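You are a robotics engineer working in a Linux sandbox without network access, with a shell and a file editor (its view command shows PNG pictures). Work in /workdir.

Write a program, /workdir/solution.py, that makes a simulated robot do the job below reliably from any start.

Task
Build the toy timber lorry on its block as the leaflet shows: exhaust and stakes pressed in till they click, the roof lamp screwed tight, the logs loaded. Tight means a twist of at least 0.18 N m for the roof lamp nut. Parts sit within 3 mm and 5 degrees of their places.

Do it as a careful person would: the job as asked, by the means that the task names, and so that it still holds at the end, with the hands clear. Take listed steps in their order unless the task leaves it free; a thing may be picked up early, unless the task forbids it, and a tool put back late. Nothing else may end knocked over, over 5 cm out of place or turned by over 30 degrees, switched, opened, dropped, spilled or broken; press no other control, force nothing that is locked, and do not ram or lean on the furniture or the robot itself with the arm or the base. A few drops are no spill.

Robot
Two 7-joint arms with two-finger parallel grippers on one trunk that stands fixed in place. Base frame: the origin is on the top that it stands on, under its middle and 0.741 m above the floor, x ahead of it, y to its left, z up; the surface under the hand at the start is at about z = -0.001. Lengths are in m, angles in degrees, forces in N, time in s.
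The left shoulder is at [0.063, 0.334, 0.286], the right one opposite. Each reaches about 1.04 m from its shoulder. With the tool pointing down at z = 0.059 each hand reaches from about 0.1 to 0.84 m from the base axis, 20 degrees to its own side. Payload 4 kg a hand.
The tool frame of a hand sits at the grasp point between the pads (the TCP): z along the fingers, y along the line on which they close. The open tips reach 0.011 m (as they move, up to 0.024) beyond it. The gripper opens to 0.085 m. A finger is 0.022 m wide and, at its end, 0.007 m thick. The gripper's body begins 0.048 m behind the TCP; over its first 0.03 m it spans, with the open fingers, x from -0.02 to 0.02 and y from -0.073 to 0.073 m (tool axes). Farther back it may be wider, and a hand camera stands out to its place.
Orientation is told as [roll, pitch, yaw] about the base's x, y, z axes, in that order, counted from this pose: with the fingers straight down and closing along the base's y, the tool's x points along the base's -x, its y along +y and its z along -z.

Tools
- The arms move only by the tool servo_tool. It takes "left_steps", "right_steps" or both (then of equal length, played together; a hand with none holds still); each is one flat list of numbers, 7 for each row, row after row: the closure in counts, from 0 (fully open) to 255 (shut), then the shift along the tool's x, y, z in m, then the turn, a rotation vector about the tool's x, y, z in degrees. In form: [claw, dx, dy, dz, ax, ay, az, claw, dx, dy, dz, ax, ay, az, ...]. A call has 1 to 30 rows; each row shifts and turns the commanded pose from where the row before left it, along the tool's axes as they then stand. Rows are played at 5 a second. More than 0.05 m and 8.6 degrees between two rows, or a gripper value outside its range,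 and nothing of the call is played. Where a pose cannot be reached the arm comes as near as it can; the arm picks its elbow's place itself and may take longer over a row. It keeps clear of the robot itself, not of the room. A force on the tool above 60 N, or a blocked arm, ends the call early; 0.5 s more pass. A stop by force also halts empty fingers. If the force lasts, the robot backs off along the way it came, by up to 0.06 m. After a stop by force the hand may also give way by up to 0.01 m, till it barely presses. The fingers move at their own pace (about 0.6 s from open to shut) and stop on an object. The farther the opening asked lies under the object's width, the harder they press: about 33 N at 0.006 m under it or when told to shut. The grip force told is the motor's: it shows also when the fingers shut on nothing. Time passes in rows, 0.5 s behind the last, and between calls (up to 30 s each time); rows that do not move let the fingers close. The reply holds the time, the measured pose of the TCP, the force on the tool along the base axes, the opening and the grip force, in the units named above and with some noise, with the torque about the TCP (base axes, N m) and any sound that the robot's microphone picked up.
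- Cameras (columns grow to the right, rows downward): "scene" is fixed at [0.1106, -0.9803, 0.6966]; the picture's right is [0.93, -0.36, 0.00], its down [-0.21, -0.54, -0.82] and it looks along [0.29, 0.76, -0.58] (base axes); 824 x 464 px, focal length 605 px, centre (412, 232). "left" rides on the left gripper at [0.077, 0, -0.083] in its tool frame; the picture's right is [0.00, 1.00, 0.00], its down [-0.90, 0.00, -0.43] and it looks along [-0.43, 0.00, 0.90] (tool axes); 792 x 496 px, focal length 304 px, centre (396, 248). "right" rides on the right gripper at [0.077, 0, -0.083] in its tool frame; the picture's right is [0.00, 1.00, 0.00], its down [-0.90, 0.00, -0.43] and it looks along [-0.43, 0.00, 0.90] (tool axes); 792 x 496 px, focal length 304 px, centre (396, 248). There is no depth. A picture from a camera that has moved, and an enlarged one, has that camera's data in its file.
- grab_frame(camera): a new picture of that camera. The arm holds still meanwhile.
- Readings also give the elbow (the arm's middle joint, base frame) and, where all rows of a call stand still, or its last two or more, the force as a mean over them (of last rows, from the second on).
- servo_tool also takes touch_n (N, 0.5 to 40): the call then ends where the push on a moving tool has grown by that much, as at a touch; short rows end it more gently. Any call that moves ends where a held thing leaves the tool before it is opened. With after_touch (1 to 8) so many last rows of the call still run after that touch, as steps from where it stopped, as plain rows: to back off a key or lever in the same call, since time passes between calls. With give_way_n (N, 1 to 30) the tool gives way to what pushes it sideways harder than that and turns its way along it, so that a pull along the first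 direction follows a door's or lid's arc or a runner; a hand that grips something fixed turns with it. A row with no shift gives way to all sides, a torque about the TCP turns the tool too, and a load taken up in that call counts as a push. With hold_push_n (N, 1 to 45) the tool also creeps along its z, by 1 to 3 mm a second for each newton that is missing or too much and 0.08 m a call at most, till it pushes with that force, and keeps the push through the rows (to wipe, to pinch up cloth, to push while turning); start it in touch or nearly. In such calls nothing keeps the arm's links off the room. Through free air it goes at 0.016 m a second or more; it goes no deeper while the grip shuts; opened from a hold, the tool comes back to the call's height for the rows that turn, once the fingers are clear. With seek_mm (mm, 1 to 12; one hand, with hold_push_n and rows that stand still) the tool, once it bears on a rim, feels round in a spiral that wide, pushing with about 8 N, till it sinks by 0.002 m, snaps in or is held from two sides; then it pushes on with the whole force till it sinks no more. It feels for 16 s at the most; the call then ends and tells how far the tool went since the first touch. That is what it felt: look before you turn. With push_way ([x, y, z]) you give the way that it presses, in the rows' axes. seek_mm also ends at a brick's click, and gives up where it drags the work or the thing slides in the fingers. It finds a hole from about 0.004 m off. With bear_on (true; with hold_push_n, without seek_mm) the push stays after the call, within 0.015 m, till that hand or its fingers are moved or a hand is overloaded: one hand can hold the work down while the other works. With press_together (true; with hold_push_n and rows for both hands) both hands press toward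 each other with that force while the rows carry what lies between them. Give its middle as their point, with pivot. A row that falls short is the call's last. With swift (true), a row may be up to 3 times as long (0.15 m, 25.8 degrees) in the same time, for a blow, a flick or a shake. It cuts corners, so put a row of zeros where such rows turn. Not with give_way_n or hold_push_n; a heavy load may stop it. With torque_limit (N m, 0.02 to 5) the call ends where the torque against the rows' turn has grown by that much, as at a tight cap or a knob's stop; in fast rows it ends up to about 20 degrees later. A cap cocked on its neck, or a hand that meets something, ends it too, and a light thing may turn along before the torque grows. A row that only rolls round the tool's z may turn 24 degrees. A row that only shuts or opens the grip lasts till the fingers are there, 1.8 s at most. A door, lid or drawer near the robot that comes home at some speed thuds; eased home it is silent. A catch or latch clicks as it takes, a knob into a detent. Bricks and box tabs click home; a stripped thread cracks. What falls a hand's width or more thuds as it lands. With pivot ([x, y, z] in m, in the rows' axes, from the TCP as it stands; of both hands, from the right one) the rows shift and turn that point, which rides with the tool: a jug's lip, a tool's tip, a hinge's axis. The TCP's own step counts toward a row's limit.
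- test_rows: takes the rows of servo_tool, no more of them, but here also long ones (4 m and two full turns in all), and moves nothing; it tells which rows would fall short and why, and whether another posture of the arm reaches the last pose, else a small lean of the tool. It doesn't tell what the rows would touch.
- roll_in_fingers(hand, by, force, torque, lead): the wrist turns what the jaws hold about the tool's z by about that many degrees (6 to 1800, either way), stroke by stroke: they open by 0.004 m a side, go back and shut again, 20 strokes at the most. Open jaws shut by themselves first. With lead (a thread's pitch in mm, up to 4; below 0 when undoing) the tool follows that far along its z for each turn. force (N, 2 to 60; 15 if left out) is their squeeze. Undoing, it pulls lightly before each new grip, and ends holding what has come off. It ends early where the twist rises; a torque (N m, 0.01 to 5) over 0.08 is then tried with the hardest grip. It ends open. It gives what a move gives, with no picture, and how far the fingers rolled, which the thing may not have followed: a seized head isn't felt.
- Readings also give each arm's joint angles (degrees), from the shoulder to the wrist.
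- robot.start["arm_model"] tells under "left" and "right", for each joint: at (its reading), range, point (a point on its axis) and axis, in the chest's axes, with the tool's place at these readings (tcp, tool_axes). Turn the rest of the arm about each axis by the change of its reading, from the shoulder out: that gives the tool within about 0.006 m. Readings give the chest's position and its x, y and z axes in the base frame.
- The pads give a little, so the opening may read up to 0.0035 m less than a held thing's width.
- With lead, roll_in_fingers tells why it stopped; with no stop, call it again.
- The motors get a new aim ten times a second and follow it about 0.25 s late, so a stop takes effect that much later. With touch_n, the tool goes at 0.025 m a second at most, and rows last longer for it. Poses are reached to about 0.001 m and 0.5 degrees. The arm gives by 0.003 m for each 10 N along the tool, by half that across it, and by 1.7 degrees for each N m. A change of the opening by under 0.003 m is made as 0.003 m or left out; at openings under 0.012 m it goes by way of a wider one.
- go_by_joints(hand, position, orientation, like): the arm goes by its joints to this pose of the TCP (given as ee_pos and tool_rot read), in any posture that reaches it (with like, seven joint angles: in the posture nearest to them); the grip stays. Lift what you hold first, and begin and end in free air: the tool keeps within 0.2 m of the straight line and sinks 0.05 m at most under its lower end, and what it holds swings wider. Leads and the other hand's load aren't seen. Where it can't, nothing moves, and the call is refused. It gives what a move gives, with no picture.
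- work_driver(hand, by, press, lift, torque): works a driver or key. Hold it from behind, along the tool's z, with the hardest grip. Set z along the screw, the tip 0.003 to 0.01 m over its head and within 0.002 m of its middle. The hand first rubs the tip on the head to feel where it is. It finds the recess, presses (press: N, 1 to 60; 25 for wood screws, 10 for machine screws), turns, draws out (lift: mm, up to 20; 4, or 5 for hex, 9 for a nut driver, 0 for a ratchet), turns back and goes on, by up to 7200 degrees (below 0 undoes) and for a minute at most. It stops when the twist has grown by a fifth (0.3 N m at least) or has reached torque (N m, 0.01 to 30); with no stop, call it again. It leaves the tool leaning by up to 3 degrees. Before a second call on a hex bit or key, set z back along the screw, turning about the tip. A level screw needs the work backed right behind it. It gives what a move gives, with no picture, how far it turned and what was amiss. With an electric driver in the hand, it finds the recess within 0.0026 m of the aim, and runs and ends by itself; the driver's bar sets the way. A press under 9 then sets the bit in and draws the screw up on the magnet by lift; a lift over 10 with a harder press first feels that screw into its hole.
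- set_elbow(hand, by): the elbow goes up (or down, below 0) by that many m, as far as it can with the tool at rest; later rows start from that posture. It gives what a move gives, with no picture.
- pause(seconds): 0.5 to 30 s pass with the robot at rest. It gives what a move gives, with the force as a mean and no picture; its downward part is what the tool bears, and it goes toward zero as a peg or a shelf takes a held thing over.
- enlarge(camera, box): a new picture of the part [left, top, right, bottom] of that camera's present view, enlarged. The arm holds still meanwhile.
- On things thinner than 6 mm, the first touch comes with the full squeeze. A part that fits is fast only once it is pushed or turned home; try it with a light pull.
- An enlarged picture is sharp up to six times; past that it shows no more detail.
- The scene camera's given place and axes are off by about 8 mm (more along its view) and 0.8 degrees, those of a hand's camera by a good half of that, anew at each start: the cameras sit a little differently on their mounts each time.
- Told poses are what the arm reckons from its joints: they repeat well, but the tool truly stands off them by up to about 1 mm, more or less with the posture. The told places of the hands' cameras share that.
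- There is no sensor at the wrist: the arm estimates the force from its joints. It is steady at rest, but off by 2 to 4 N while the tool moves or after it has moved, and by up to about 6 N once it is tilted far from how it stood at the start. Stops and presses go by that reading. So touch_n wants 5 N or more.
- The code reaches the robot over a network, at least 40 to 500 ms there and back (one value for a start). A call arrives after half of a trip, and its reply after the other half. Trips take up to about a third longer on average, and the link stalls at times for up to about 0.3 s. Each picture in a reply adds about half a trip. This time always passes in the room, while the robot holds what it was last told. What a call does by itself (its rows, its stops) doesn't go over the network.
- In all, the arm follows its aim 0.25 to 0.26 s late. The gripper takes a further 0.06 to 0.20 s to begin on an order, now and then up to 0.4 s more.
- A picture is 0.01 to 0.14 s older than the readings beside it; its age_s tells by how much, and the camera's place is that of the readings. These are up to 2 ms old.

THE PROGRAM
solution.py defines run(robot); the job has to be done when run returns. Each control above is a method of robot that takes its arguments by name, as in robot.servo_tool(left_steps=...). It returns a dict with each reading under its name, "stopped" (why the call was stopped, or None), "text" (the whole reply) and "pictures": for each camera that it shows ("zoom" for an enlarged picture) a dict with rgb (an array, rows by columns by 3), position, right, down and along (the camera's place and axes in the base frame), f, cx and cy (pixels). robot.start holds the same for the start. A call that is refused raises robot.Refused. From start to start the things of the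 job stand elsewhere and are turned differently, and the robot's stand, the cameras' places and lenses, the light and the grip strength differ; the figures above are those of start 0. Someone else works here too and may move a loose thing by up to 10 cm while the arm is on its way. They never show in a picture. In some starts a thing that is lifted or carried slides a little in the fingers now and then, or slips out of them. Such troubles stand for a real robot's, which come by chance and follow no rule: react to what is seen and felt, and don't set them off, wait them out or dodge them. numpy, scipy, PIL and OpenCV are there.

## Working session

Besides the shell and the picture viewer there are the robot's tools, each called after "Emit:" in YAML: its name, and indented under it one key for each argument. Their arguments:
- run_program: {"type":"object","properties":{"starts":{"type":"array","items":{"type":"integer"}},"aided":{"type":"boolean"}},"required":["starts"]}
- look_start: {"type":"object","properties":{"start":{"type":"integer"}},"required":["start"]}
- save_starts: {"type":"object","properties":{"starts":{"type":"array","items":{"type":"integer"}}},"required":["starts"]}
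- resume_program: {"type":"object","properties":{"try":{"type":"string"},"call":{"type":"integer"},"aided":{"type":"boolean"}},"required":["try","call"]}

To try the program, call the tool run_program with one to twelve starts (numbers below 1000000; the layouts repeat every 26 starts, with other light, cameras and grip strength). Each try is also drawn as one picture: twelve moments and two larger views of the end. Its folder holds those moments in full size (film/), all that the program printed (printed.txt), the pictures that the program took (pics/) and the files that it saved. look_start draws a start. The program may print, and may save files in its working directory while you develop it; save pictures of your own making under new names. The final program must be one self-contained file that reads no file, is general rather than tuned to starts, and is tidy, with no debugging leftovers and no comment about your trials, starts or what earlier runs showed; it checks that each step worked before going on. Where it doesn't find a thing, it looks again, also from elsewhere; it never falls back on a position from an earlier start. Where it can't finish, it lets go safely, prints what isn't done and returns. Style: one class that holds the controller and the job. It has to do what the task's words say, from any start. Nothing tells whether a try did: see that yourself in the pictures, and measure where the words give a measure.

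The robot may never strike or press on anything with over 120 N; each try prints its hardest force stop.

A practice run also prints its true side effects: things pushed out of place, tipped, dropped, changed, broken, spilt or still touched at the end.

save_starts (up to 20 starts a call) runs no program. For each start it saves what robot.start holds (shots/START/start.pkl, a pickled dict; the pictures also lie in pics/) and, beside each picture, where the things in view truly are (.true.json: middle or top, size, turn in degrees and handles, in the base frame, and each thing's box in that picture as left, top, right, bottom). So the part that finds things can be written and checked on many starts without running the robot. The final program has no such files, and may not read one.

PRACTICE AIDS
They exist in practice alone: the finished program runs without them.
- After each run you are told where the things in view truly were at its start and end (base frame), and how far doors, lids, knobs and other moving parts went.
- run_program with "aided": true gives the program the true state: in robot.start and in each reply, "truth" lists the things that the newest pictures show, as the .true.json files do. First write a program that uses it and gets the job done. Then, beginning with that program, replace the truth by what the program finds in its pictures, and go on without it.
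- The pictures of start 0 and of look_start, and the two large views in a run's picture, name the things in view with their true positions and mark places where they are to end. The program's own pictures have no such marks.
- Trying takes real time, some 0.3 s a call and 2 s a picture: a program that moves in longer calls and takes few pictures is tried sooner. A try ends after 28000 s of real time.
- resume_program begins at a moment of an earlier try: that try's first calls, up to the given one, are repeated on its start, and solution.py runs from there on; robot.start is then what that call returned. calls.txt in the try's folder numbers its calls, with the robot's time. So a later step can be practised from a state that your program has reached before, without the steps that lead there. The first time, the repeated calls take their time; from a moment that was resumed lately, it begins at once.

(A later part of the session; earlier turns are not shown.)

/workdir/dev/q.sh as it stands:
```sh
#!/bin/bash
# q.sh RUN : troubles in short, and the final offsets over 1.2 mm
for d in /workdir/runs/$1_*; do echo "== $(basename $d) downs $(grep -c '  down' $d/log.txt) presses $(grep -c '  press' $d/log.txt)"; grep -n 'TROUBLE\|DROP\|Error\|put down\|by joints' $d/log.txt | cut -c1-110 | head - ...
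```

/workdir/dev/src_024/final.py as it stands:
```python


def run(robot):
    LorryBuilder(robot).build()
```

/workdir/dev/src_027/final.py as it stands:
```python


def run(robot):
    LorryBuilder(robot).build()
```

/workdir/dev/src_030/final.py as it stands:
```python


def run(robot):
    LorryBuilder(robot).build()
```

Emit:
run_program:
  starts: [68,71,72,73,74,75,76,77,78,79,80,81]

```text
start 68: the program ran to its end; ended at 1598 s after 739 calls; force stops 0; side effects: none; picture: runs/033_start68/film.png
truly, at the start (base frame, m): building block middle [0.34, -0.074, 0.026], turned -90.0 degrees; lorry underframe middle [0.482, -0.07, 0.056], turned 96.0 degrees; lorry wheel set middle [0.126, 0.202, 0.019], turned 137.0 degrees; lorry wheel set middle [0.354, 0.119, 0.029], turned 117.0 degrees; lorry wheel set middle [0.388, 0.333, 0.024], turned 180.0 degrees; lorry deck middle [0.161, -0.048, 0.013], turned -80.0 degrees; lorry bonnet middle [0.257, 0.37, 0.016], turned -167.0 degrees; lorry cab middle [0.348, 0.216, 0.033], turned -41.0 degrees; toy log middle [0.173, -0.302, 0.004], turned 88.0 degrees; toy log middle [0.252, -0.465, 0.014], turned -138.0 degrees; toy log middle [0.465, -0.415, 0.014], turned 152.0 degrees; roof lamp nut middle [0.671, 0.143, 0.008], turned -164.0 degrees; yellow log stake middle [0.259, -0.259, 0.033], turned -90.0 degrees; yellow log stake middle [0.258, -0.303, 0.033], turned -90.0 degrees; yellow log stake middle [0.258, -0.347, 0.033], turned -90.0 degrees; yellow log stake middle [0.258, -0.391, 0.033], turned -90.0 degrees
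truly, at the end (base frame, m): building block middle [0.34, -0.075, 0.026], turned -90.0 degrees; lorry underframe middle [0.341, -0.074, 0.086], turned -90.0 degrees; lorry wheel set middle [0.34, -0.105, 0.051], turned 90.0 degrees; lorry wheel set middle [0.341, -0.003, 0.051], turned 90.0 degrees; lorry wheel set middle [0.34, -0.156, 0.051], turned -90.0 degrees; lorry deck middle [0.341, -0.074, 0.069], turned -90.0 degrees; lorry bonnet middle [0.341, 0.022, 0.084], turned -90.0 degrees; lorry cab middle [0.341, -0.029, 0.097], turned -90.0 degrees; toy log middle [0.341, -0.13, 0.092], turned 90.0 degrees; toy log middle [0.332, -0.132, 0.078], turned -90.0 degrees; toy log middle [0.349, -0.131, 0.078], turned 89.0 degrees; roof lamp nut middle [0.341, -0.024, 0.136], turned 164.0 degrees; yellow log stake middle [0.363, -0.094, 0.085], turned -83.0 degrees; yellow log stake middle [0.317, -0.094, 0.085], turned -101.0 degrees; yellow log stake middle [0.363, -0.168, 0.085], turned 171.0 degrees; yellow log stake middle [0.317, -0.168, 0.085], turned -162.0 degrees
The lorry is built and loaded.

start 71: the program ran to its end; ended at 1622 s after 731 calls; force stops 0; side effects: none; picture: runs/033_start71/film.png
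truly, at the start (base frame, m): building block middle [0.363, 0.13, 0.027], turned -104.0 degrees; lorry underframe middle [0.459, 0.102, 0.057], turned -105.0 degrees; lorry wheel set middle [0.158, 0.142, 0.02], turned -74.0 degrees; lorry wheel set middle [0.211, 0.36, 0.02], turned -9.0 degrees; lorry wheel set middle [0.461, 0.624, 0.02], turned -135.0 degrees; lorry deck middle [0.259, 0.155, 0.018], turned -104.0 degrees; lorry bonnet middle [0.624, 0.329, 0.016], turned -172.0 degrees; lorry cab middle [0.483, 0.47, 0.034], turned -107.0 degrees; toy log middle [0.437, -0.183, 0.015], turned -107.0 degrees; toy log middle [0.197, -0.235, 0.015], turned 133.0 degrees; toy log middle [0.366, -0.032, 0.015], turned -11.0 degrees; roof lamp nut middle [0.579, 0.45, 0.019], turned 164.0 degrees; yellow log stake middle [0.241, -0.031, 0.034], turned -104.0 degrees; yellow log stake middle [0.231, -0.074, 0.034], turned -104.0 degrees; yellow log stake middle [0.22, -0.117, 0.034], turned -104.0 degrees; yellow log stake middle [0.21, -0.159, 0.034], turned -104.0 degrees
truly, at the end (base frame, m): building block middle [0.363, 0.13, 0.027], turned -104.0 degrees; lorry underframe middle [0.363, 0.13, 0.087], turned -103.0 degrees; lorry wheel set middle [0.38, 0.199, 0.052], turned 77.0 degrees; lorry wheel set middle [0.357, 0.1, 0.052], turned 77.0 degrees; lorry wheel set middle [0.344, 0.049, 0.052], turned 77.0 degrees; lorry deck middle [0.363, 0.13, 0.07], turned -104.0 degrees; lorry bonnet middle [0.386, 0.224, 0.085], turned -103.0 degrees; lorry cab middle [0.374, 0.174, 0.098], turned -103.0 degrees; toy log middle [0.342, 0.076, 0.079], turned 78.0 degrees; toy log middle [0.35, 0.073, 0.093], turned -103.0 degrees; toy log middle [0.359, 0.073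, 0.079], turned -103.0 degrees; roof lamp nut middle [0.375, 0.178, 0.137], turned -113.0 degrees; yellow log stake middle [0.381, 0.105, 0.086], turned 22.0 degrees; yellow log stake middle [0.336, 0.116, 0.086], turned 107.0 degrees; yellow log stake middle [0.364, 0.033, 0.086], turned 152.0 degrees; yellow log stake middle [0.319, 0.044, 0.086], turned -56.0 degrees
The lorry is built and loaded.

start 72: the program ran to its end; ended at 1803 s after 853 calls; force stops 0; side effects: none; picture: runs/033_start72/film.png
truly, at the start (base frame, m): building block middle [0.357, 0.161, 0.025], turned -100.0 degrees; lorry underframe middle [0.48, 0.151, 0.055], turned -96.0 degrees; lorry wheel set middle [0.161, 0.24, 0.019], turned 4.0 degrees; lorry wheel set middle [0.433, 0.585, 0.024], turned -52.0 degrees; lorry wheel set middle [0.619, 0.443, 0.019], turned -5.0 degrees; lorry deck middle [0.251, 0.181, 0.016], turned -100.0 degrees; lorry bonnet middle [0.432, 0.425, 0.02], turned -13.0 degrees; lorry cab middle [0.229, 0.469, 0.023], turned -4.0 degrees; toy log middle [0.246, -0.186, 0.014], turned 164.0 degrees; toy log middle [0.152, -0.013, 0.011], turned 2.0 degrees; toy log middle [0.491, -0.157, 0.012], turned -1.0 degrees; roof lamp nut middle [0.191, 0.369, 0.008], turned -38.0 degrees; yellow log stake middle [0.244, -0.006, 0.033], turned -100.0 degrees; yellow log stake middle [0.236, -0.049, 0.033], turned -100.0 degrees; yellow log stake middle [0.228, -0.093, 0.033], turned -100.0 degrees; yellow log stake middle [0.22, -0.136, 0.033], turned -100.0 degrees
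truly, at the end (base frame, m): building block middle [0.357, 0.161, 0.025], turned -100.0 degrees; lorry underframe middle [0.357, 0.161, 0.085], turned -100.0 degrees; lorry wheel set middle [0.37, 0.231, 0.051], turned 80.0 degrees; lorry wheel set middle [0.343, 0.08, 0.051], turned 80.0 degrees; lorry wheel set middle [0.352, 0.131, 0.051], turned -100.0 degrees; lorry deck middle [0.357, 0.161, 0.068], turned -100.0 degrees; lorry bonnet middle [0.373, 0.256, 0.084], turned -100.0 degrees; lorry cab middle [0.365, 0.206, 0.097], turned -100.0 degrees; toy log middle [0.348, 0.105, 0.092], turned 80.0 degrees; toy log middle [0.356, 0.103, 0.078], turned -100.0 degrees; toy log middle [0.339, 0.106, 0.078], turned 80.0 degrees; roof lamp nut middle [0.366, 0.21, 0.136], turned -41.0 degrees; yellow log stake middle [0.376, 0.137, 0.085], turned -91.0 degrees; yellow log stake middle [0.331, 0.145, 0.085], turned 100.0 degrees; yellow log stake middle [0.363, 0.064, 0.085], turned -1.0 degrees; yellow log stake middle [0.318, 0.072, 0.085], turned -140.0 degrees
The lorry is built and loaded.

start 73: the program ran to its end; ended at 1492 s after 674 calls; force stops 0; side effects: none; picture: runs/033_start73/film.png
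truly, at the start (base frame, m): building block middle [0.352, -0.133, 0.021], turned -78.0 degrees; lorry underframe middle [0.469, -0.108, 0.051], turned -78.0 degrees; lorry wheel set middle [0.235, 0.036, 0.025], turned -78.0 degrees; lorry wheel set middle [0.117, -0.012, 0.015], turned -99.0 degrees; lorry wheel set middle [0.34, 0.092, 0.025], turned 36.0 degrees; lorry deck middle [0.247, -0.154, 0.012], turned -78.0 degrees; lorry bonnet middle [0.273, 0.261, 0.016], turned 18.0 degrees; lorry cab middle [0.525, 0.206, 0.019], turned -21.0 degrees; toy log middle [0.422, -0.482, 0.01], turned -168.0 degrees; toy log middle [0.536, -0.295, 0.01], turned 86.0 degrees; toy log middle [0.277, -0.411, 0.01], turned 92.0 degrees; roof lamp nut middle [0.399, 0.247, 0.014], turned -49.0 degrees; yellow log stake middle [0.311, -0.33, 0.029], turned -78.0 degrees; yellow log stake middle [0.32, -0.373, 0.029], turned -78.0 degrees; yellow log stake middle [0.328, -0.416, 0.029], turned -78.0 degrees; yellow log stake middle [0.337, -0.459, 0.029], turned -78.0 degrees
truly, at the end (base frame, m): building block middle [0.352, -0.133, 0.021], turned -78.0 degrees; lorry underframe middle [0.352, -0.133, 0.081], turned -78.0 degrees; lorry wheel set middle [0.338, -0.062, 0.047], turned -79.0 degrees; lorry wheel set middle [0.369, -0.213, 0.047], turned 101.0 degrees; lorry wheel set middle [0.358, -0.162, 0.047], turned -78.0 degrees; lorry deck middle [0.352, -0.133, 0.064], turned -78.0 degrees; lorry bonnet middle [0.332, -0.039, 0.08], turned -79.0 degrees; lorry cab middle [0.343, -0.088, 0.093], turned -78.0 degrees; toy log middle [0.364, -0.189, 0.088], turned 102.0 degrees; toy log middle [0.372, -0.188, 0.074], turned 102.0 degrees; toy log middle [0.356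, -0.192, 0.074], turned 102.0 degrees; roof lamp nut middle [0.342, -0.084, 0.132], turned 161.0 degrees; yellow log stake middle [0.379, -0.148, 0.081], turned 111.0 degrees; yellow log stake middle [0.334, -0.157, 0.081], turned 101.0 degrees; yellow log stake middle [0.394, -0.22, 0.081], turned -108.0 degrees; yellow log stake middle [0.349, -0.23, 0.081], turned -148.0 degrees
The lorry is built and loaded.

start 74: the program ran to its end; ended at 1499 s after 753 calls; force stops 0; side effects: none; picture: runs/033_start74/film.png
truly, at the start (base frame, m): building block middle [0.314, -0.008, 0.024], turned -84.0 degrees; lorry underframe middle [0.433, 0.005, 0.054], turned -84.0 degrees; lorry wheel set middle [0.231, 0.337, 0.027], turned 172.0 degrees; lorry wheel set middle [0.327, 0.401, 0.027], turned 86.0 degrees; lorry deck middle [0.154, -0.012, 0.013], turned 109.0 degrees; lorry bonnet middle [0.468, 0.344, 0.015], turned -173.0 degrees; lorry cab middle [0.34, 0.21, 0.031], turned -116.0 degrees; toy log middle [0.497, -0.277, 0.012], turned -95.0 degrees; toy log middle [0.385, -0.335, 0.013], turned -60.0 degrees; toy log middle [0.418, -0.16, 0.012], turned -176.0 degrees; roof lamp nut middle [0.451, 0.195, 0.016], turned -8.0 degrees; yellow log stake middle [0.255, -0.2, 0.031], turned -84.0 degrees; yellow log stake middle [0.26, -0.244, 0.031], turned -84.0 degrees; yellow log stake middle [0.264, -0.288, 0.031], turned -84.0 degrees; yellow log stake middle [0.269, -0.332, 0.031], turned -84.0 degrees; exhaust stack middle [0.417, 0.305, 0.044], turned -84.0 degrees
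truly, at the end (base frame, m): building block middle [0.314, -0.008, 0.024], turned -84.0 degrees; lorry underframe middle [0.314, -0.008, 0.084], turned -84.0 degrees; lorry wheel set middle [0.305, 0.063, 0.049], turned 97.0 degrees; lorry wheel set middle [0.317, -0.038, 0.049], turned -83.0 degrees; lorry wheel set middle [0.324, -0.09, 0.049], turned 97.0 degrees; lorry deck middle [0.314, -0.008, 0.067], turned -84.0 degrees; lorry bonnet middle [0.303, 0.088, 0.082], turned -84.0 degrees; lorry cab middle [0.309, 0.037, 0.095], turned -84.0 degrees; toy log middle [0.321, -0.065, 0.09], turned -84.0 degrees; toy log middle [0.313, -0.066, 0.076], turned -84.0 degrees; toy log middle [0.329, -0.064, 0.076], turned -83.0 degrees; roof lamp nut middle [0.309, 0.041, 0.134], turned 67.0 degrees; yellow log stake middle [0.339, -0.025, 0.083], turned 70.0 degrees; yellow log stake middle [0.294, -0.031, 0.083], turned 147.0 degrees; yellow log stake middle [0.348, -0.099, 0.083], turned 98.0 degrees; yellow log stake middle [0.302, -0.104, 0.083], turned -54.0 degrees
The lorry is built and loaded.

start 75: the program ran to its end; ended at 1474 s after 668 calls; force stops 0; side effects: none; picture: runs/033_start75/film.png
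truly, at the start (base frame, m): building block middle [0.323, 0.054, 0.024], turned -94.0 degrees; lorry underframe middle [0.439, 0.078, 0.054], turned 76.0 degrees; lorry wheel set middle [0.257, 0.248, 0.028], turned -94.0 degrees; lorry wheel set middle [0.405, 0.292, 0.028], turned 19.0 degrees; lorry wheel set middle [0.422, 0.436, 0.027], turned 34.0 degrees; lorry deck middle [0.216, 0.062, 0.015], turned -94.0 degrees; lorry bonnet middle [0.243, 0.498, 0.015], turned -82.0 degrees; lorry cab middle [0.164, 0.389, 0.027], turned 143.0 degrees; toy log middle [0.118, -0.037, 0.003], turned -103.0 degrees; toy log middle [0.428, -0.207, 0.013], turned -158.0 degrees; toy log middle [0.265, -0.308, 0.013], turned -18.0 degrees; roof lamp nut middle [0.584, 0.413, 0.007], turned 121.0 degrees; yellow log stake middle [0.229, -0.125, 0.032], turned -94.0 degrees; yellow log stake middle [0.225, -0.168, 0.032], turned -94.0 degrees; yellow log stake middle [0.222, -0.212, 0.032], turned -94.0 degrees; yellow log stake middle [0.219, -0.256, 0.032], turned -94.0 degrees
truly, at the end (base frame, m): building block middle [0.323, 0.054, 0.024], turned -94.0 degrees; lorry underframe middle [0.322, 0.054, 0.084], turned -95.0 degrees; lorry wheel set middle [0.328, 0.126, 0.05], turned -94.0 degrees; lorry wheel set middle [0.32, 0.024, 0.05], turned 86.0 degrees; lorry wheel set middle [0.317, -0.028, 0.05], turned 86.0 degrees; lorry deck middle [0.322, 0.054, 0.067], turned -94.0 degrees; lorry bonnet middle [0.329, 0.15, 0.083], turned -94.0 degrees; lorry cab middle [0.326, 0.1, 0.096], turned -95.0 degrees; toy log middle [0.326, -0.003, 0.077], turned -94.0 degrees; toy log middle [0.309, -0.001, 0.077], turned -95.0 degrees; toy log middle [0.318, -0.002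, 0.091], turned -94.0 degrees; roof lamp nut middle [0.326, 0.104, 0.135], turned 80.0 degrees; yellow log stake middle [0.344, 0.033, 0.084], turned -115.0 degrees; yellow log stake middle [0.298, 0.036, 0.084], turned 176.0 degrees; yellow log stake middle [0.338, -0.041, 0.084], turned 45.0 degrees; yellow log stake middle [0.292, -0.038, 0.084], turned 56.0 degrees
The lorry is built and loaded.

start 76: the program ran to its end; ended at 1349 s after 672 calls; force stops 0; side effects: none; picture: runs/033_start76/film.png
truly, at the start (base frame, m): building block middle [0.332, 0.032, 0.022], turned -91.0 degrees; lorry underframe middle [0.444, 0.008, 0.052], turned -99.0 degrees; lorry wheel set middle [0.126, 0.032, 0.016], turned -79.0 degrees; lorry wheel set middle [0.179, 0.294, 0.021], turned -157.0 degrees; lorry wheel set middle [0.31, 0.44, 0.026], turned 87.0 degrees; lorry deck middle [0.225, 0.034, 0.013], turned -91.0 degrees; lorry bonnet middle [0.343, 0.249, 0.017], turned -124.0 degrees; lorry cab middle [0.111, 0.175, 0.02], turned -138.0 degrees; toy log middle [0.151, -0.123, 0.007], turned -162.0 degrees; toy log middle [0.186, -0.237, 0.011], turned -57.0 degrees; toy log middle [0.378, -0.341, 0.011], turned -84.0 degrees; roof lamp nut middle [0.509, 0.305, 0.015], turned -2.0 degrees; yellow log stake middle [0.249, -0.152, 0.03], turned -91.0 degrees; yellow log stake middle [0.249, -0.196, 0.03], turned -91.0 degrees; yellow log stake middle [0.248, -0.24, 0.03], turned -91.0 degrees; yellow log stake middle [0.248, -0.284, 0.03], turned -91.0 degrees
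truly, at the end (base frame, m): building block middle [0.332, 0.032, 0.022], turned -91.0 degrees; lorry underframe middle [0.332, 0.032, 0.082], turned -90.0 degrees; lorry wheel set middle [0.333, 0.104, 0.048], turned 90.0 degrees; lorry wheel set middle [0.331, 0.002, 0.048], turned -90.0 degrees; lorry wheel set middle [0.332, -0.05, 0.048], turned -90.0 degrees; lorry deck middle [0.332, 0.032, 0.065], turned -91.0 degrees; lorry bonnet middle [0.332, 0.129, 0.081], turned -90.0 degrees; lorry cab middle [0.332, 0.078, 0.094], turned -90.0 degrees; toy log middle [0.339, -0.024, 0.075], turned 88.0 degrees; toy log middle [0.322, -0.024, 0.075], turned -91.0 degrees; toy log middle [0.331, -0.026, 0.089], turned 89.0 degrees; roof lamp nut middle [0.332, 0.082, 0.133], turned 89.0 degrees; yellow log stake middle [0.354, 0.012, 0.082], turned 169.0 degrees; yellow log stake middle [0.308, 0.013, 0.082], turned -52.0 degrees; yellow log stake middle [0.354, -0.062, 0.082], turned -119.0 degrees; yellow log stake middle [0.308, -0.061, 0.082], turned -102.0 degrees
The lorry is built and loaded.

start 77: the program ran to its end; ended at 1476 s after 649 calls; force stops 0; side effects: none; picture: runs/033_start77/film.png
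truly, at the start (base frame, m): building block middle [0.339, -0.033, 0.029], turned -102.0 degrees; lorry underframe middle [0.457, -0.057, 0.059], turned -102.0 degrees; lorry wheel set middle [0.175, 0.135, 0.023], turned 144.0 degrees; lorry wheel set middle [0.331, 0.331, 0.033], turned -13.0 degrees; lorry wheel set middle [0.191, 0.246, 0.023], turned 78.0 degrees; lorry deck middle [0.235, -0.012, 0.02], turned -102.0 degrees; lorry bonnet middle [0.608, 0.186, 0.014], turned -43.0 degrees; lorry cab middle [0.463, 0.171, 0.037], turned 16.0 degrees; toy log middle [0.323, -0.4, 0.018], turned 147.0 degrees; toy log middle [0.413, -0.24, 0.018], turned 124.0 degrees; toy log middle [0.119, -0.192, 0.008], turned 107.0 degrees; roof lamp nut middle [0.441, 0.374, 0.022], turned 17.0 degrees; yellow log stake middle [0.224, -0.198, 0.037], turned -102.0 degrees; yellow log stake middle [0.215, -0.241, 0.037], turned -102.0 degrees; yellow log stake middle [0.206, -0.284, 0.037], turned -102.0 degrees; yellow log stake middle [0.198, -0.328, 0.037], turned -102.0 degrees
truly, at the end (base frame, m): building block middle [0.34, -0.033, 0.029], turned -102.0 degrees; lorry underframe middle [0.34, -0.034, 0.089], turned -102.0 degrees; lorry wheel set middle [0.355, 0.036, 0.055], turned -101.0 degrees; lorry wheel set middle [0.322, -0.114, 0.055], turned 79.0 degrees; lorry wheel set middle [0.333, -0.063, 0.055], turned 79.0 degrees; lorry deck middle [0.34, -0.034, 0.072], turned -102.0 degrees; lorry bonnet middle [0.359, 0.061, 0.088], turned -102.0 degrees; lorry cab middle [0.349, 0.011, 0.101], turned -102.0 degrees; toy log middle [0.328, -0.089, 0.096], turned -102.0 degrees; toy log middle [0.337, -0.091, 0.082], turned -102.0 degrees; toy log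 middle [0.32, -0.087, 0.082], turned -101.0 degrees; roof lamp nut middle [0.35, 0.015, 0.14], turned -40.0 degrees; yellow log stake middle [0.358, -0.058, 0.089], turned -111.0 degrees; yellow log stake middle [0.313, -0.048, 0.089], turned 23.0 degrees; yellow log stake middle [0.343, -0.13, 0.089], turned -171.0 degrees; yellow log stake middle [0.298, -0.121, 0.089], turned -152.0 degrees
The lorry is built and loaded.

start 78: the program ran to its end; ended at 1451 s after 656 calls; force stops 0; side effects: none; picture: runs/033_start78/film.png
truly, at the start (base frame, m): building block middle [0.346, -0.104, 0.029], turned 91.0 degrees; lorry underframe middle [0.488, -0.075, 0.059], turned -82.0 degrees; lorry wheel set middle [0.607, 0.366, 0.022], turned 43.0 degrees; lorry wheel set middle [0.18, 0.099, 0.028], turned -56.0 degrees; lorry wheel set middle [0.403, 0.329, 0.028], turned -8.0 degrees; lorry deck middle [0.197, -0.305, 0.01], turned 88.0 degrees; lorry bonnet middle [0.142, 0.196, 0.013], turned -77.0 degrees; lorry cab middle [0.308, 0.321, 0.036], turned -63.0 degrees; toy log middle [0.398, -0.34, 0.017], turned -82.0 degrees; toy log middle [0.56, -0.275, 0.017], turned 78.0 degrees; toy log middle [0.407, -0.486, 0.017], turned -83.0 degrees; roof lamp nut middle [0.375, 0.144, 0.021], turned -66.0 degrees; yellow log stake middle [0.316, -0.286, 0.036], turned -82.0 degrees; yellow log stake middle [0.322, -0.329, 0.036], turned -82.0 degrees; yellow log stake middle [0.328, -0.373, 0.036], turned -82.0 degrees; yellow log stake middle [0.334, -0.416, 0.036], turned -82.0 degrees
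truly, at the end (base frame, m): building block middle [0.346, -0.104, 0.029], turned 91.0 degrees; lorry underframe middle [0.346, -0.104, 0.089], turned 91.0 degrees; lorry wheel set middle [0.345, -0.022, 0.054], turned -90.0 degrees; lorry wheel set middle [0.346, -0.176, 0.054], turned -90.0 degrees; lorry wheel set middle [0.345, -0.073, 0.054], turned -89.0 degrees; lorry deck middle [0.346, -0.104, 0.072], turned 91.0 degrees; lorry bonnet middle [0.347, -0.2, 0.087], turned 90.0 degrees; lorry cab middle [0.346, -0.149, 0.1], turned 91.0 degrees; toy log middle [0.336, -0.048, 0.081], turned -89.0 degrees; toy log middle [0.354, -0.047, 0.081], turned 91.0 degrees; toy log middle [0.345, -0.047, 0.095], turned -89.0 degrees; roof lamp nut middle [0.346, -0.154, 0.139], turned -67.0 degrees; yellow log stake middle [0.322, -0.084, 0.088], turned 20.0 degrees; yellow log stake middle [0.368, -0.084, 0.088], turned 111.0 degrees; yellow log stake middle [0.321, -0.01, 0.088], turned 70.0 degrees; yellow log stake middle [0.367, -0.01, 0.088], turned -154.0 degrees
The lorry is built and loaded.

start 79: the program ran to its end; ended at 1349 s after 701 calls; force stops 0; side effects: none; picture: runs/033_start79/film.png
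truly, at the start (base frame, m): building block middle [0.375, -0.015, 0.022], turned 92.0 degrees; lorry underframe middle [0.507, 0.066, 0.052], turned -101.0 degrees; lorry wheel set middle [0.167, 0.107, 0.016], turned 38.0 degrees; lorry wheel set middle [0.185, 0.208, 0.016], turned -96.0 degrees; lorry wheel set middle [0.386, 0.308, 0.026], turned -6.0 degrees; lorry deck middle [0.256, 0.028, 0.013], turned -97.0 degrees; lorry bonnet middle [0.616, 0.347, 0.007], turned -111.0 degrees; lorry cab middle [0.358, 0.448, 0.028], turned 76.0 degrees; toy log middle [0.361, -0.369, 0.011], turned 33.0 degrees; toy log middle [0.157, -0.138, 0.001], turned 70.0 degrees; toy log middle [0.48, -0.309, 0.011], turned 113.0 degrees; roof lamp nut middle [0.478, 0.268, 0.015], turned -139.0 degrees; yellow log stake middle [0.262, -0.159, 0.03], turned -97.0 degrees; yellow log stake middle [0.257, -0.203, 0.03], turned -97.0 degrees; yellow log stake middle [0.252, -0.247, 0.03], turned -97.0 degrees; yellow log stake middle [0.247, -0.29, 0.03], turned -97.0 degrees
truly, at the end (base frame, m): building block middle [0.376, -0.015, 0.022], turned 92.0 degrees; lorry underframe middle [0.376, -0.015, 0.082], turned 92.0 degrees; lorry wheel set middle [0.378, -0.086, 0.048], turned 91.0 degrees; lorry wheel set middle [0.374, 0.016, 0.048], turned -89.0 degrees; lorry wheel set middle [0.374, 0.068, 0.048], turned -89.0 degrees; lorry deck middle [0.376, -0.015, 0.065], turned 91.0 degrees; lorry bonnet middle [0.378, -0.111, 0.081], turned 91.0 degrees; lorry cab middle [0.377, -0.06, 0.094], turned 91.0 degrees; toy log middle [0.374, 0.042, 0.089], turned -88.0 degrees; toy log middle [0.366, 0.043, 0.075], turned 91.0 degrees; toy log middle [0.383, 0.043, 0.075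], turned 92.0 degrees; roof lamp nut middle [0.377, -0.065, 0.133], turned -120.0 degrees; yellow log stake middle [0.352, 0.004, 0.082], turned -145.0 degrees; yellow log stake middle [0.398, 0.006, 0.082], turned 12.0 degrees; yellow log stake middle [0.351, 0.078, 0.082], turned 108.0 degrees; yellow log stake middle [0.397, 0.08, 0.082], turned -58.0 degrees
The lorry is built and loaded.

start 80: the program ran to its end; ended at 1519 s after 725 calls; force stops 0; side effects: none; picture: runs/033_start80/film.png
truly, at the start (base frame, m): building block middle [0.329, -0.007, 0.023], turned -92.0 degrees; lorry underframe middle [0.434, -0.012, 0.053], turned 82.0 degrees; lorry wheel set middle [0.371, 0.177, 0.027], turned -50.0 degrees; lorry wheel set middle [0.412, 0.382, 0.027], turned -86.0 degrees; lorry wheel set middle [0.208, 0.341, 0.027], turned -174.0 degrees; lorry deck middle [0.222, -0.004, 0.014], turned -92.0 degrees; lorry bonnet middle [0.161, 0.169, 0.013], turned 12.0 degrees; lorry cab middle [0.476, 0.216, 0.031], turned -73.0 degrees; toy log middle [0.379, -0.381, 0.012], turned -33.0 degrees; toy log middle [0.122, -0.049, 0.002], turned 52.0 degrees; toy log middle [0.499, -0.291, 0.012], turned -130.0 degrees; roof lamp nut middle [0.267, 0.382, 0.016], turned -30.0 degrees; yellow log stake middle [0.242, -0.277, 0.031], turned -92.0 degrees; yellow log stake middle [0.24, -0.321, 0.031], turned -92.0 degrees; exhaust stack middle [0.475, 0.289, 0.044], turned -92.0 degrees; timber lorry leaflet middle [0.633, -0.018, 0.127], turned -90.0 degrees
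truly, at the end (base frame, m): building block middle [0.33, -0.007, 0.023], turned -92.0 degrees; lorry underframe middle [0.329, -0.007, 0.083], turned -92.0 degrees; lorry wheel set middle [0.331, 0.066, 0.049], turned -91.0 degrees; lorry wheel set middle [0.328, -0.089, 0.049], turned -91.0 degrees; lorry wheel set middle [0.329, -0.037, 0.049], turned -91.0 degrees; lorry deck middle [0.33, -0.007, 0.066], turned -91.0 degrees; lorry bonnet middle [0.332, 0.09, 0.082], turned -91.0 degrees; lorry cab middle [0.33, 0.039, 0.095], turned -91.0 degrees; toy log middle [0.328, -0.064, 0.09], turned 88.0 degrees; toy log middle [0.337, -0.063, 0.076], turned 88.0 degrees; toy log middle [0.32, -0.062, 0.076], turned 89.0 degrees; roof lamp nut middle [0.331, 0.043, 0.134], turned 44.0 degrees; yellow log stake middle [0.352, -0.027, 0.083], turned -102.0 degrees; yellow log stake middle [0.306, -0.026, 0.083], turned -111.0 degrees; yellow log stake middle [0.35, -0.101, 0.083], turned -10.0 degrees; yellow log stake middle [0.304, -0.1, 0.083], turned 48.0 degrees
The lorry is built and loaded.

start 81: the program ran to its end; ended at 1758 s after 788 calls; force stops 0; side effects: none; picture: runs/033_start81/film.png
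truly, at the start (base frame, m): building block middle [0.355, 0.157, 0.024], turned -101.0 degrees; lorry underframe middle [0.473, 0.135, 0.054], turned -101.0 degrees; lorry wheel set middle [0.402, 0.336, 0.027], turned 97.0 degrees; lorry wheel set middle [0.443, 0.447, 0.027], turned 178.0 degrees; lorry wheel set middle [0.624, 0.415, 0.017], turned -37.0 degrees; lorry deck middle [0.25, 0.178, 0.015], turned -101.0 degrees; lorry bonnet middle [0.231, 0.413, 0.014], turned -2.0 degrees; lorry cab middle [0.537, 0.506, 0.031], turned -28.0 degrees; toy log middle [0.466, -0.105, 0.012], turned 78.0 degrees; toy log middle [0.348, -0.036, 0.012], turned -119.0 degrees; toy log middle [0.159, -0.16, 0.012], turned -72.0 degrees; roof lamp nut middle [0.321, 0.478, 0.016], turned -135.0 degrees; yellow log stake middle [0.241, -0.009, 0.031], turned -101.0 degrees; yellow log stake middle [0.233, -0.052, 0.031], turned -101.0 degrees; yellow log stake middle [0.225, -0.096, 0.031], turned -101.0 degrees; yellow log stake middle [0.217, -0.139, 0.031], turned -101.0 degrees
truly, at the end (base frame, m): building block middle [0.355, 0.158, 0.024], turned -101.0 degrees; lorry underframe middle [0.355, 0.157, 0.084], turned -101.0 degrees; lorry wheel set middle [0.368, 0.228, 0.049], turned 79.0 degrees; lorry wheel set middle [0.349, 0.128, 0.049], turned 80.0 degrees; lorry wheel set middle [0.34, 0.077, 0.049], turned 80.0 degrees; lorry deck middle [0.355, 0.158, 0.067], turned -101.0 degrees; lorry bonnet middle [0.373, 0.253, 0.082], turned -101.0 degrees; lorry cab middle [0.363, 0.202, 0.095], turned -101.0 degrees; toy log middle [0.336, 0.103, 0.076], turned 79.0 degrees; toy log middle [0.352, 0.099, 0.076], turned 79.0 degrees; toy log middle [0.344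, 0.102, 0.09], turned -101.0 degrees; roof lamp nut middle [0.364, 0.206, 0.134], turned -29.0 degrees; yellow log stake middle [0.374, 0.134, 0.083], turned -20.0 degrees; yellow log stake middle [0.328, 0.142, 0.083], turned -59.0 degrees; yellow log stake middle [0.36, 0.061, 0.083], turned 129.0 degrees; yellow log stake middle [0.315, 0.07, 0.083], turned 180.0 degrees
The lorry is built and loaded.
```

```bash
cd /workdir; ls; ls dev; cat dev/build.sh; dev/q.sh 033 | head -150
```

```text
dev
pics
runs
shots
solution.py
start0
ba.py
build.sh
chk1.py
dims.py
ed.py
exp.sh
lay.py
laymap.py
lg.sh
lib.py
lib0.py
m.png
m2.png
mont.py
mounts.pkl
o1.txt
o2.txt
p.py
q.sh
s.sh
src
src_020
src_024
src_027
src_030
t1.py
t10.py
t11.py
t12.py
t13.py
t14.py
t2.py
t20.py
t21.py
t22.py
t3.py
t30.py
t31.py
t32.py
t33.py
t34.py
t35.py
t36.py
t37.py
t38.py
t39.py
t4.py
t40.py
t41.py
t42.py
t43.py
t44.py
t45.py
t46.py
t47.py
t48.py
t49.py
t5.py
t50.py
t51.py
t52.py
t53.py
t6.py
t7.py
t8.py
t9.py
#!/bin/bash
# build.sh main  -> dev build with that main; build.sh final -> stripped
cd /workdir/dev/src
if [ "$1" = final ]; then cat [0-8]*.py | grep -v '#DBG$' > ../../solution.py; cat final.py >> ../../solution.py
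else cat [0-9]*.py $1.py > ../../solution.py; fi
cd ../..; python -c "exec(open('solution.py').read())" && wc -l solution.py
== 033_start68 downs 28 presses 1
181:[342 645s c53] TROUBLE the fingers have not got the nut 
187:[357 670s c57] TROUBLE the nut is not where it was 
366:[674 1458s c141] TROUBLE the fingers do not get down to the log 
374:[686 1485s c146] TROUBLE the fingers do not get down to the log 
    [737 1586s c154] SITS wheel set -0.3 0.7 -1.0  -0.1 0.0 0.2 0.87
    [737 1586s c155] SITS log -0.3 -0.1 1.2  -0.0 -1.8 0.6 0.68
    [737 1586s c155] SITS log -2.3 -1.7 0.1  -0.0 0.7 -2.1 0.62
    [737 1586s c155] SITS log 1.5 0.8 -0.8  0.0 -1.2 -0.7 0.52
== 033_start71 downs 38 presses 0
38:[60 171s c33] DROPPED underframe [0.461 0.107 0.053]
42:[72 191s c35] TROUBLE the underframe slipped out 
220:[414 1015s c61] DROPPED stake [ 0.281 -0.021  0.109]
224:[427 1040s c62] TROUBLE the stake slipped out 
    [727 1602s c88] SITS log 0.8 -1.1 0.7  -0.0 -0.1 0.8 0.67
== 033_start72 downs 38 presses 0
53:[98 224s c38] TROUBLE the wheel set is not where it was 
77:[145 312s c42] DROPPED wheel set [0.615 0.406 0.094]
81:[157 330s c43] TROUBLE the wheel set slipped out 
89:[173 357s c44] DROPPED wheel set [0.495 0.239 0.173]
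93:[185 374s c45] TROUBLE the wheel set slipped out 
182:[354 670s c54] DROPPED bonnet [0.44  0.399 0.091]
186:[366 690s c56] TROUBLE the bonnet slipped out 
251:[488 916s c70] put down at (442.9 0.3 4.3 | 0.0 0.0 -90.5) tool (442.9 5.3 35.4 | 180.0 15.0 89.5)
377:[708 1468s c88] DROPPED log [ 0.155 -0.014  0.071]
381:[731 1533s c93] TROUBLE the log slipped out 
    [850 1788s c110] SITS underframe 0.0 0.0 0.0  0.0 0.0 -0.0 0.00
    [850 1788s c110] SITS wheel set -0.5 -0.7 -1.1  -0.3 0.0 0.3 0.86
== 033_start73 downs 30 presses 0
    [672 1481s c80] SITS underframe 0.0 0.0 0.0  0.0 0.0 -0.0 0.00
    [672 1481s c80] SITS wheel set 0.3 -0.6 -1.3  -0.1 -0.0 -0.3 0.87
    [672 1481s c80] SITS stake -0.8 -1.1 -0.4  -1.0 0.6 -0.0 0.92
    [672 1481s c80] SITS log -1.1 -0.5 0.3  -0.0 2.5 -1.5 0.72
    [672 1481s c81] SITS log 3.7 0.5 -0.7  -0.0 0.1 -0.3 0.79
== 033_start74 downs 42 presses 0
121:[234 451s c43] TROUBLE the arm does not get there 
122:[236 454s c43] put down at (437.6 -0.1 3.4 | -0.0 0.0 -23.7) tool (437.1 0.2 56.4 | 180.0 0.0 -23.7)
124:[240 459s c44] put down at (424.5 119.2 3.4 | -0.0 -0.0 -173.7) tool (425.1 119.3 56.4 | 180.0 -0.0 -173.7
126:[241 463s c44] DROPPED exhaust [0.433 0.082 0.107]
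130:[255 482s c45] TROUBLE the exhaust slipped out 
382:[697 1386s c83] DROPPED log [ 0.439 -0.165  0.113]
386:[709 1404s c85] TROUBLE the log slipped out 
    [750 1485s c94] SITS underframe 0.0 0.0 0.0  0.0 0.0 -0.0 0.00
    [750 1485s c94] SITS wheel set 0.2 1.1 -1.4  -0.0 0.0 0.4 0.85
== 033_start75 downs 37 presses 0
    [666 1460s c83] SITS underframe 1.3 -0.8 -0.1  0.2 -0.5 -0.3 0.89
    [666 1460s c84] SITS log 0.5 0.1 1.2  -0.0 -2.1 1.7 0.71
    [666 1460s c84] SITS log 1.2 1.3 0.2  -0.0 0.9 -0.5 0.74
== 033_start76 downs 27 presses 0
250:[468 994s c61] DROPPED stake [ 0.307 -0.183  0.11 ]
254:[484 1025s c62] TROUBLE the stake slipped out 
    [670 1336s c87] SITS log 1.4 -0.2 1.3  0.0 0.7 0.1 0.76
    [670 1336s c87] SITS log -1.0 0.9 0.6  0.0 -0.1 -0.5 0.58
== 033_start77 downs 28 presses 1
    [645 1457s c82] SITS underframe 0.0 0.0 0.0  0.0 0.0 0.0 0.00
== 033_start78 downs 25 presses 0
    [655 1444s c104] SITS log 0.9 -0.9 -0.0  0.0 0.1 0.5 0.81
    [655 1444s c104] SITS log 3.3 -1.2 -0.1  -0.0 -0.3 2.8 0.61
== 033_start79 downs 28 presses 0
160:[301 531s c55] TROUBLE the cab is not where it was 
322:[586 1146s c75] TROUBLE the log has not stayed at its place 
    [700 1342s c97] SITS wheel set -0.2 0.5 -1.2  0.1 0.0 -0.0 0.87
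    [700 1342s c97] SITS wheel set -0.2 1.4 0.6  0.3 0.0 -0.1 0.89
== 033_start80 downs 35 presses 0
85:[158 331s c38] DROPPED wheel set [0.495 0.298 0.167]
89:[170 352s c39] TROUBLE the wheel set slipped out 
216:[409 775s c61] put down at (448.7 -0.9 2.9 | 0.0 0.0 -61.7) tool (446.1 4.0 33.7 | 180.0 15.0 118.3)
    [722 1506s c97] SITS underframe 0.0 0.0 0.0  0.0 0.0 0.0 0.00
    [722 1506s c98] SITS log 1.3 -0.2 1.1  -0.0 2.3 -1.9 0.69
    [722 1506s c98] SITS log 1.3 0.8 -0.1  -0.0 2.1 -0.9 0.77
== 033_start81 downs 36 presses 0
89:[163 358s c40] TROUBLE the wheel set is not to be seen in the hand 
90:[165 362s c40] put down at (451.3 35.6 26.5 | -0.0 -0.0 169.2) tool (443.8 -1.5 62.9 | -180.0 0.0 -10.8)
92:[168 367s c40] put down at (473.9 153.5 26.5 | -0.0 -0.0 169.2) tool (466.4 116.4 62.9 | -180.0 0.0 -10.8)
94:[171 371s c41] put down at (311.0 -192.0 26.5 | -0.0 0.0 -100.8) tool (348.1 -199.6 62.9 | -180.0 -0.0 79.2
96:[174 378s c41] put down at (469.6 317.2 26.5 | -0.0 0.0 -130.8) tool (502.5 294.8 75.4 | -177.4 -0.0 51.1)
106:[198 426s c42] DROPPED wheel set [0.507 0.3   0.103]
110:[210 446s c44] TROUBLE the wheel set slipped out 
134:[257 540s c47] DROPPED deck [0.254 0.199 0.066]
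138:[270 561s c49] TROUBLE the deck slipped out 
230:[448 919s c67] put down at (445.7 6.2 3.5 | -0.0 -0.0 129.2) tool (448.9 2.2 34.1 | -180.0 15.0 -50.8)
    [786 1745s c104] SITS wheel set 0.2 0.5 -1.2  0.1 -0.0 0.5 0.89
    [786 1745s c105] SITS log -0.9 -0.4 0.8  -0.0 2.0 -1.0 0.65
    [786 1745s c105] SITS log 1.5 0.4 0.4  -0.0 0.0 -0.1 0.60
```

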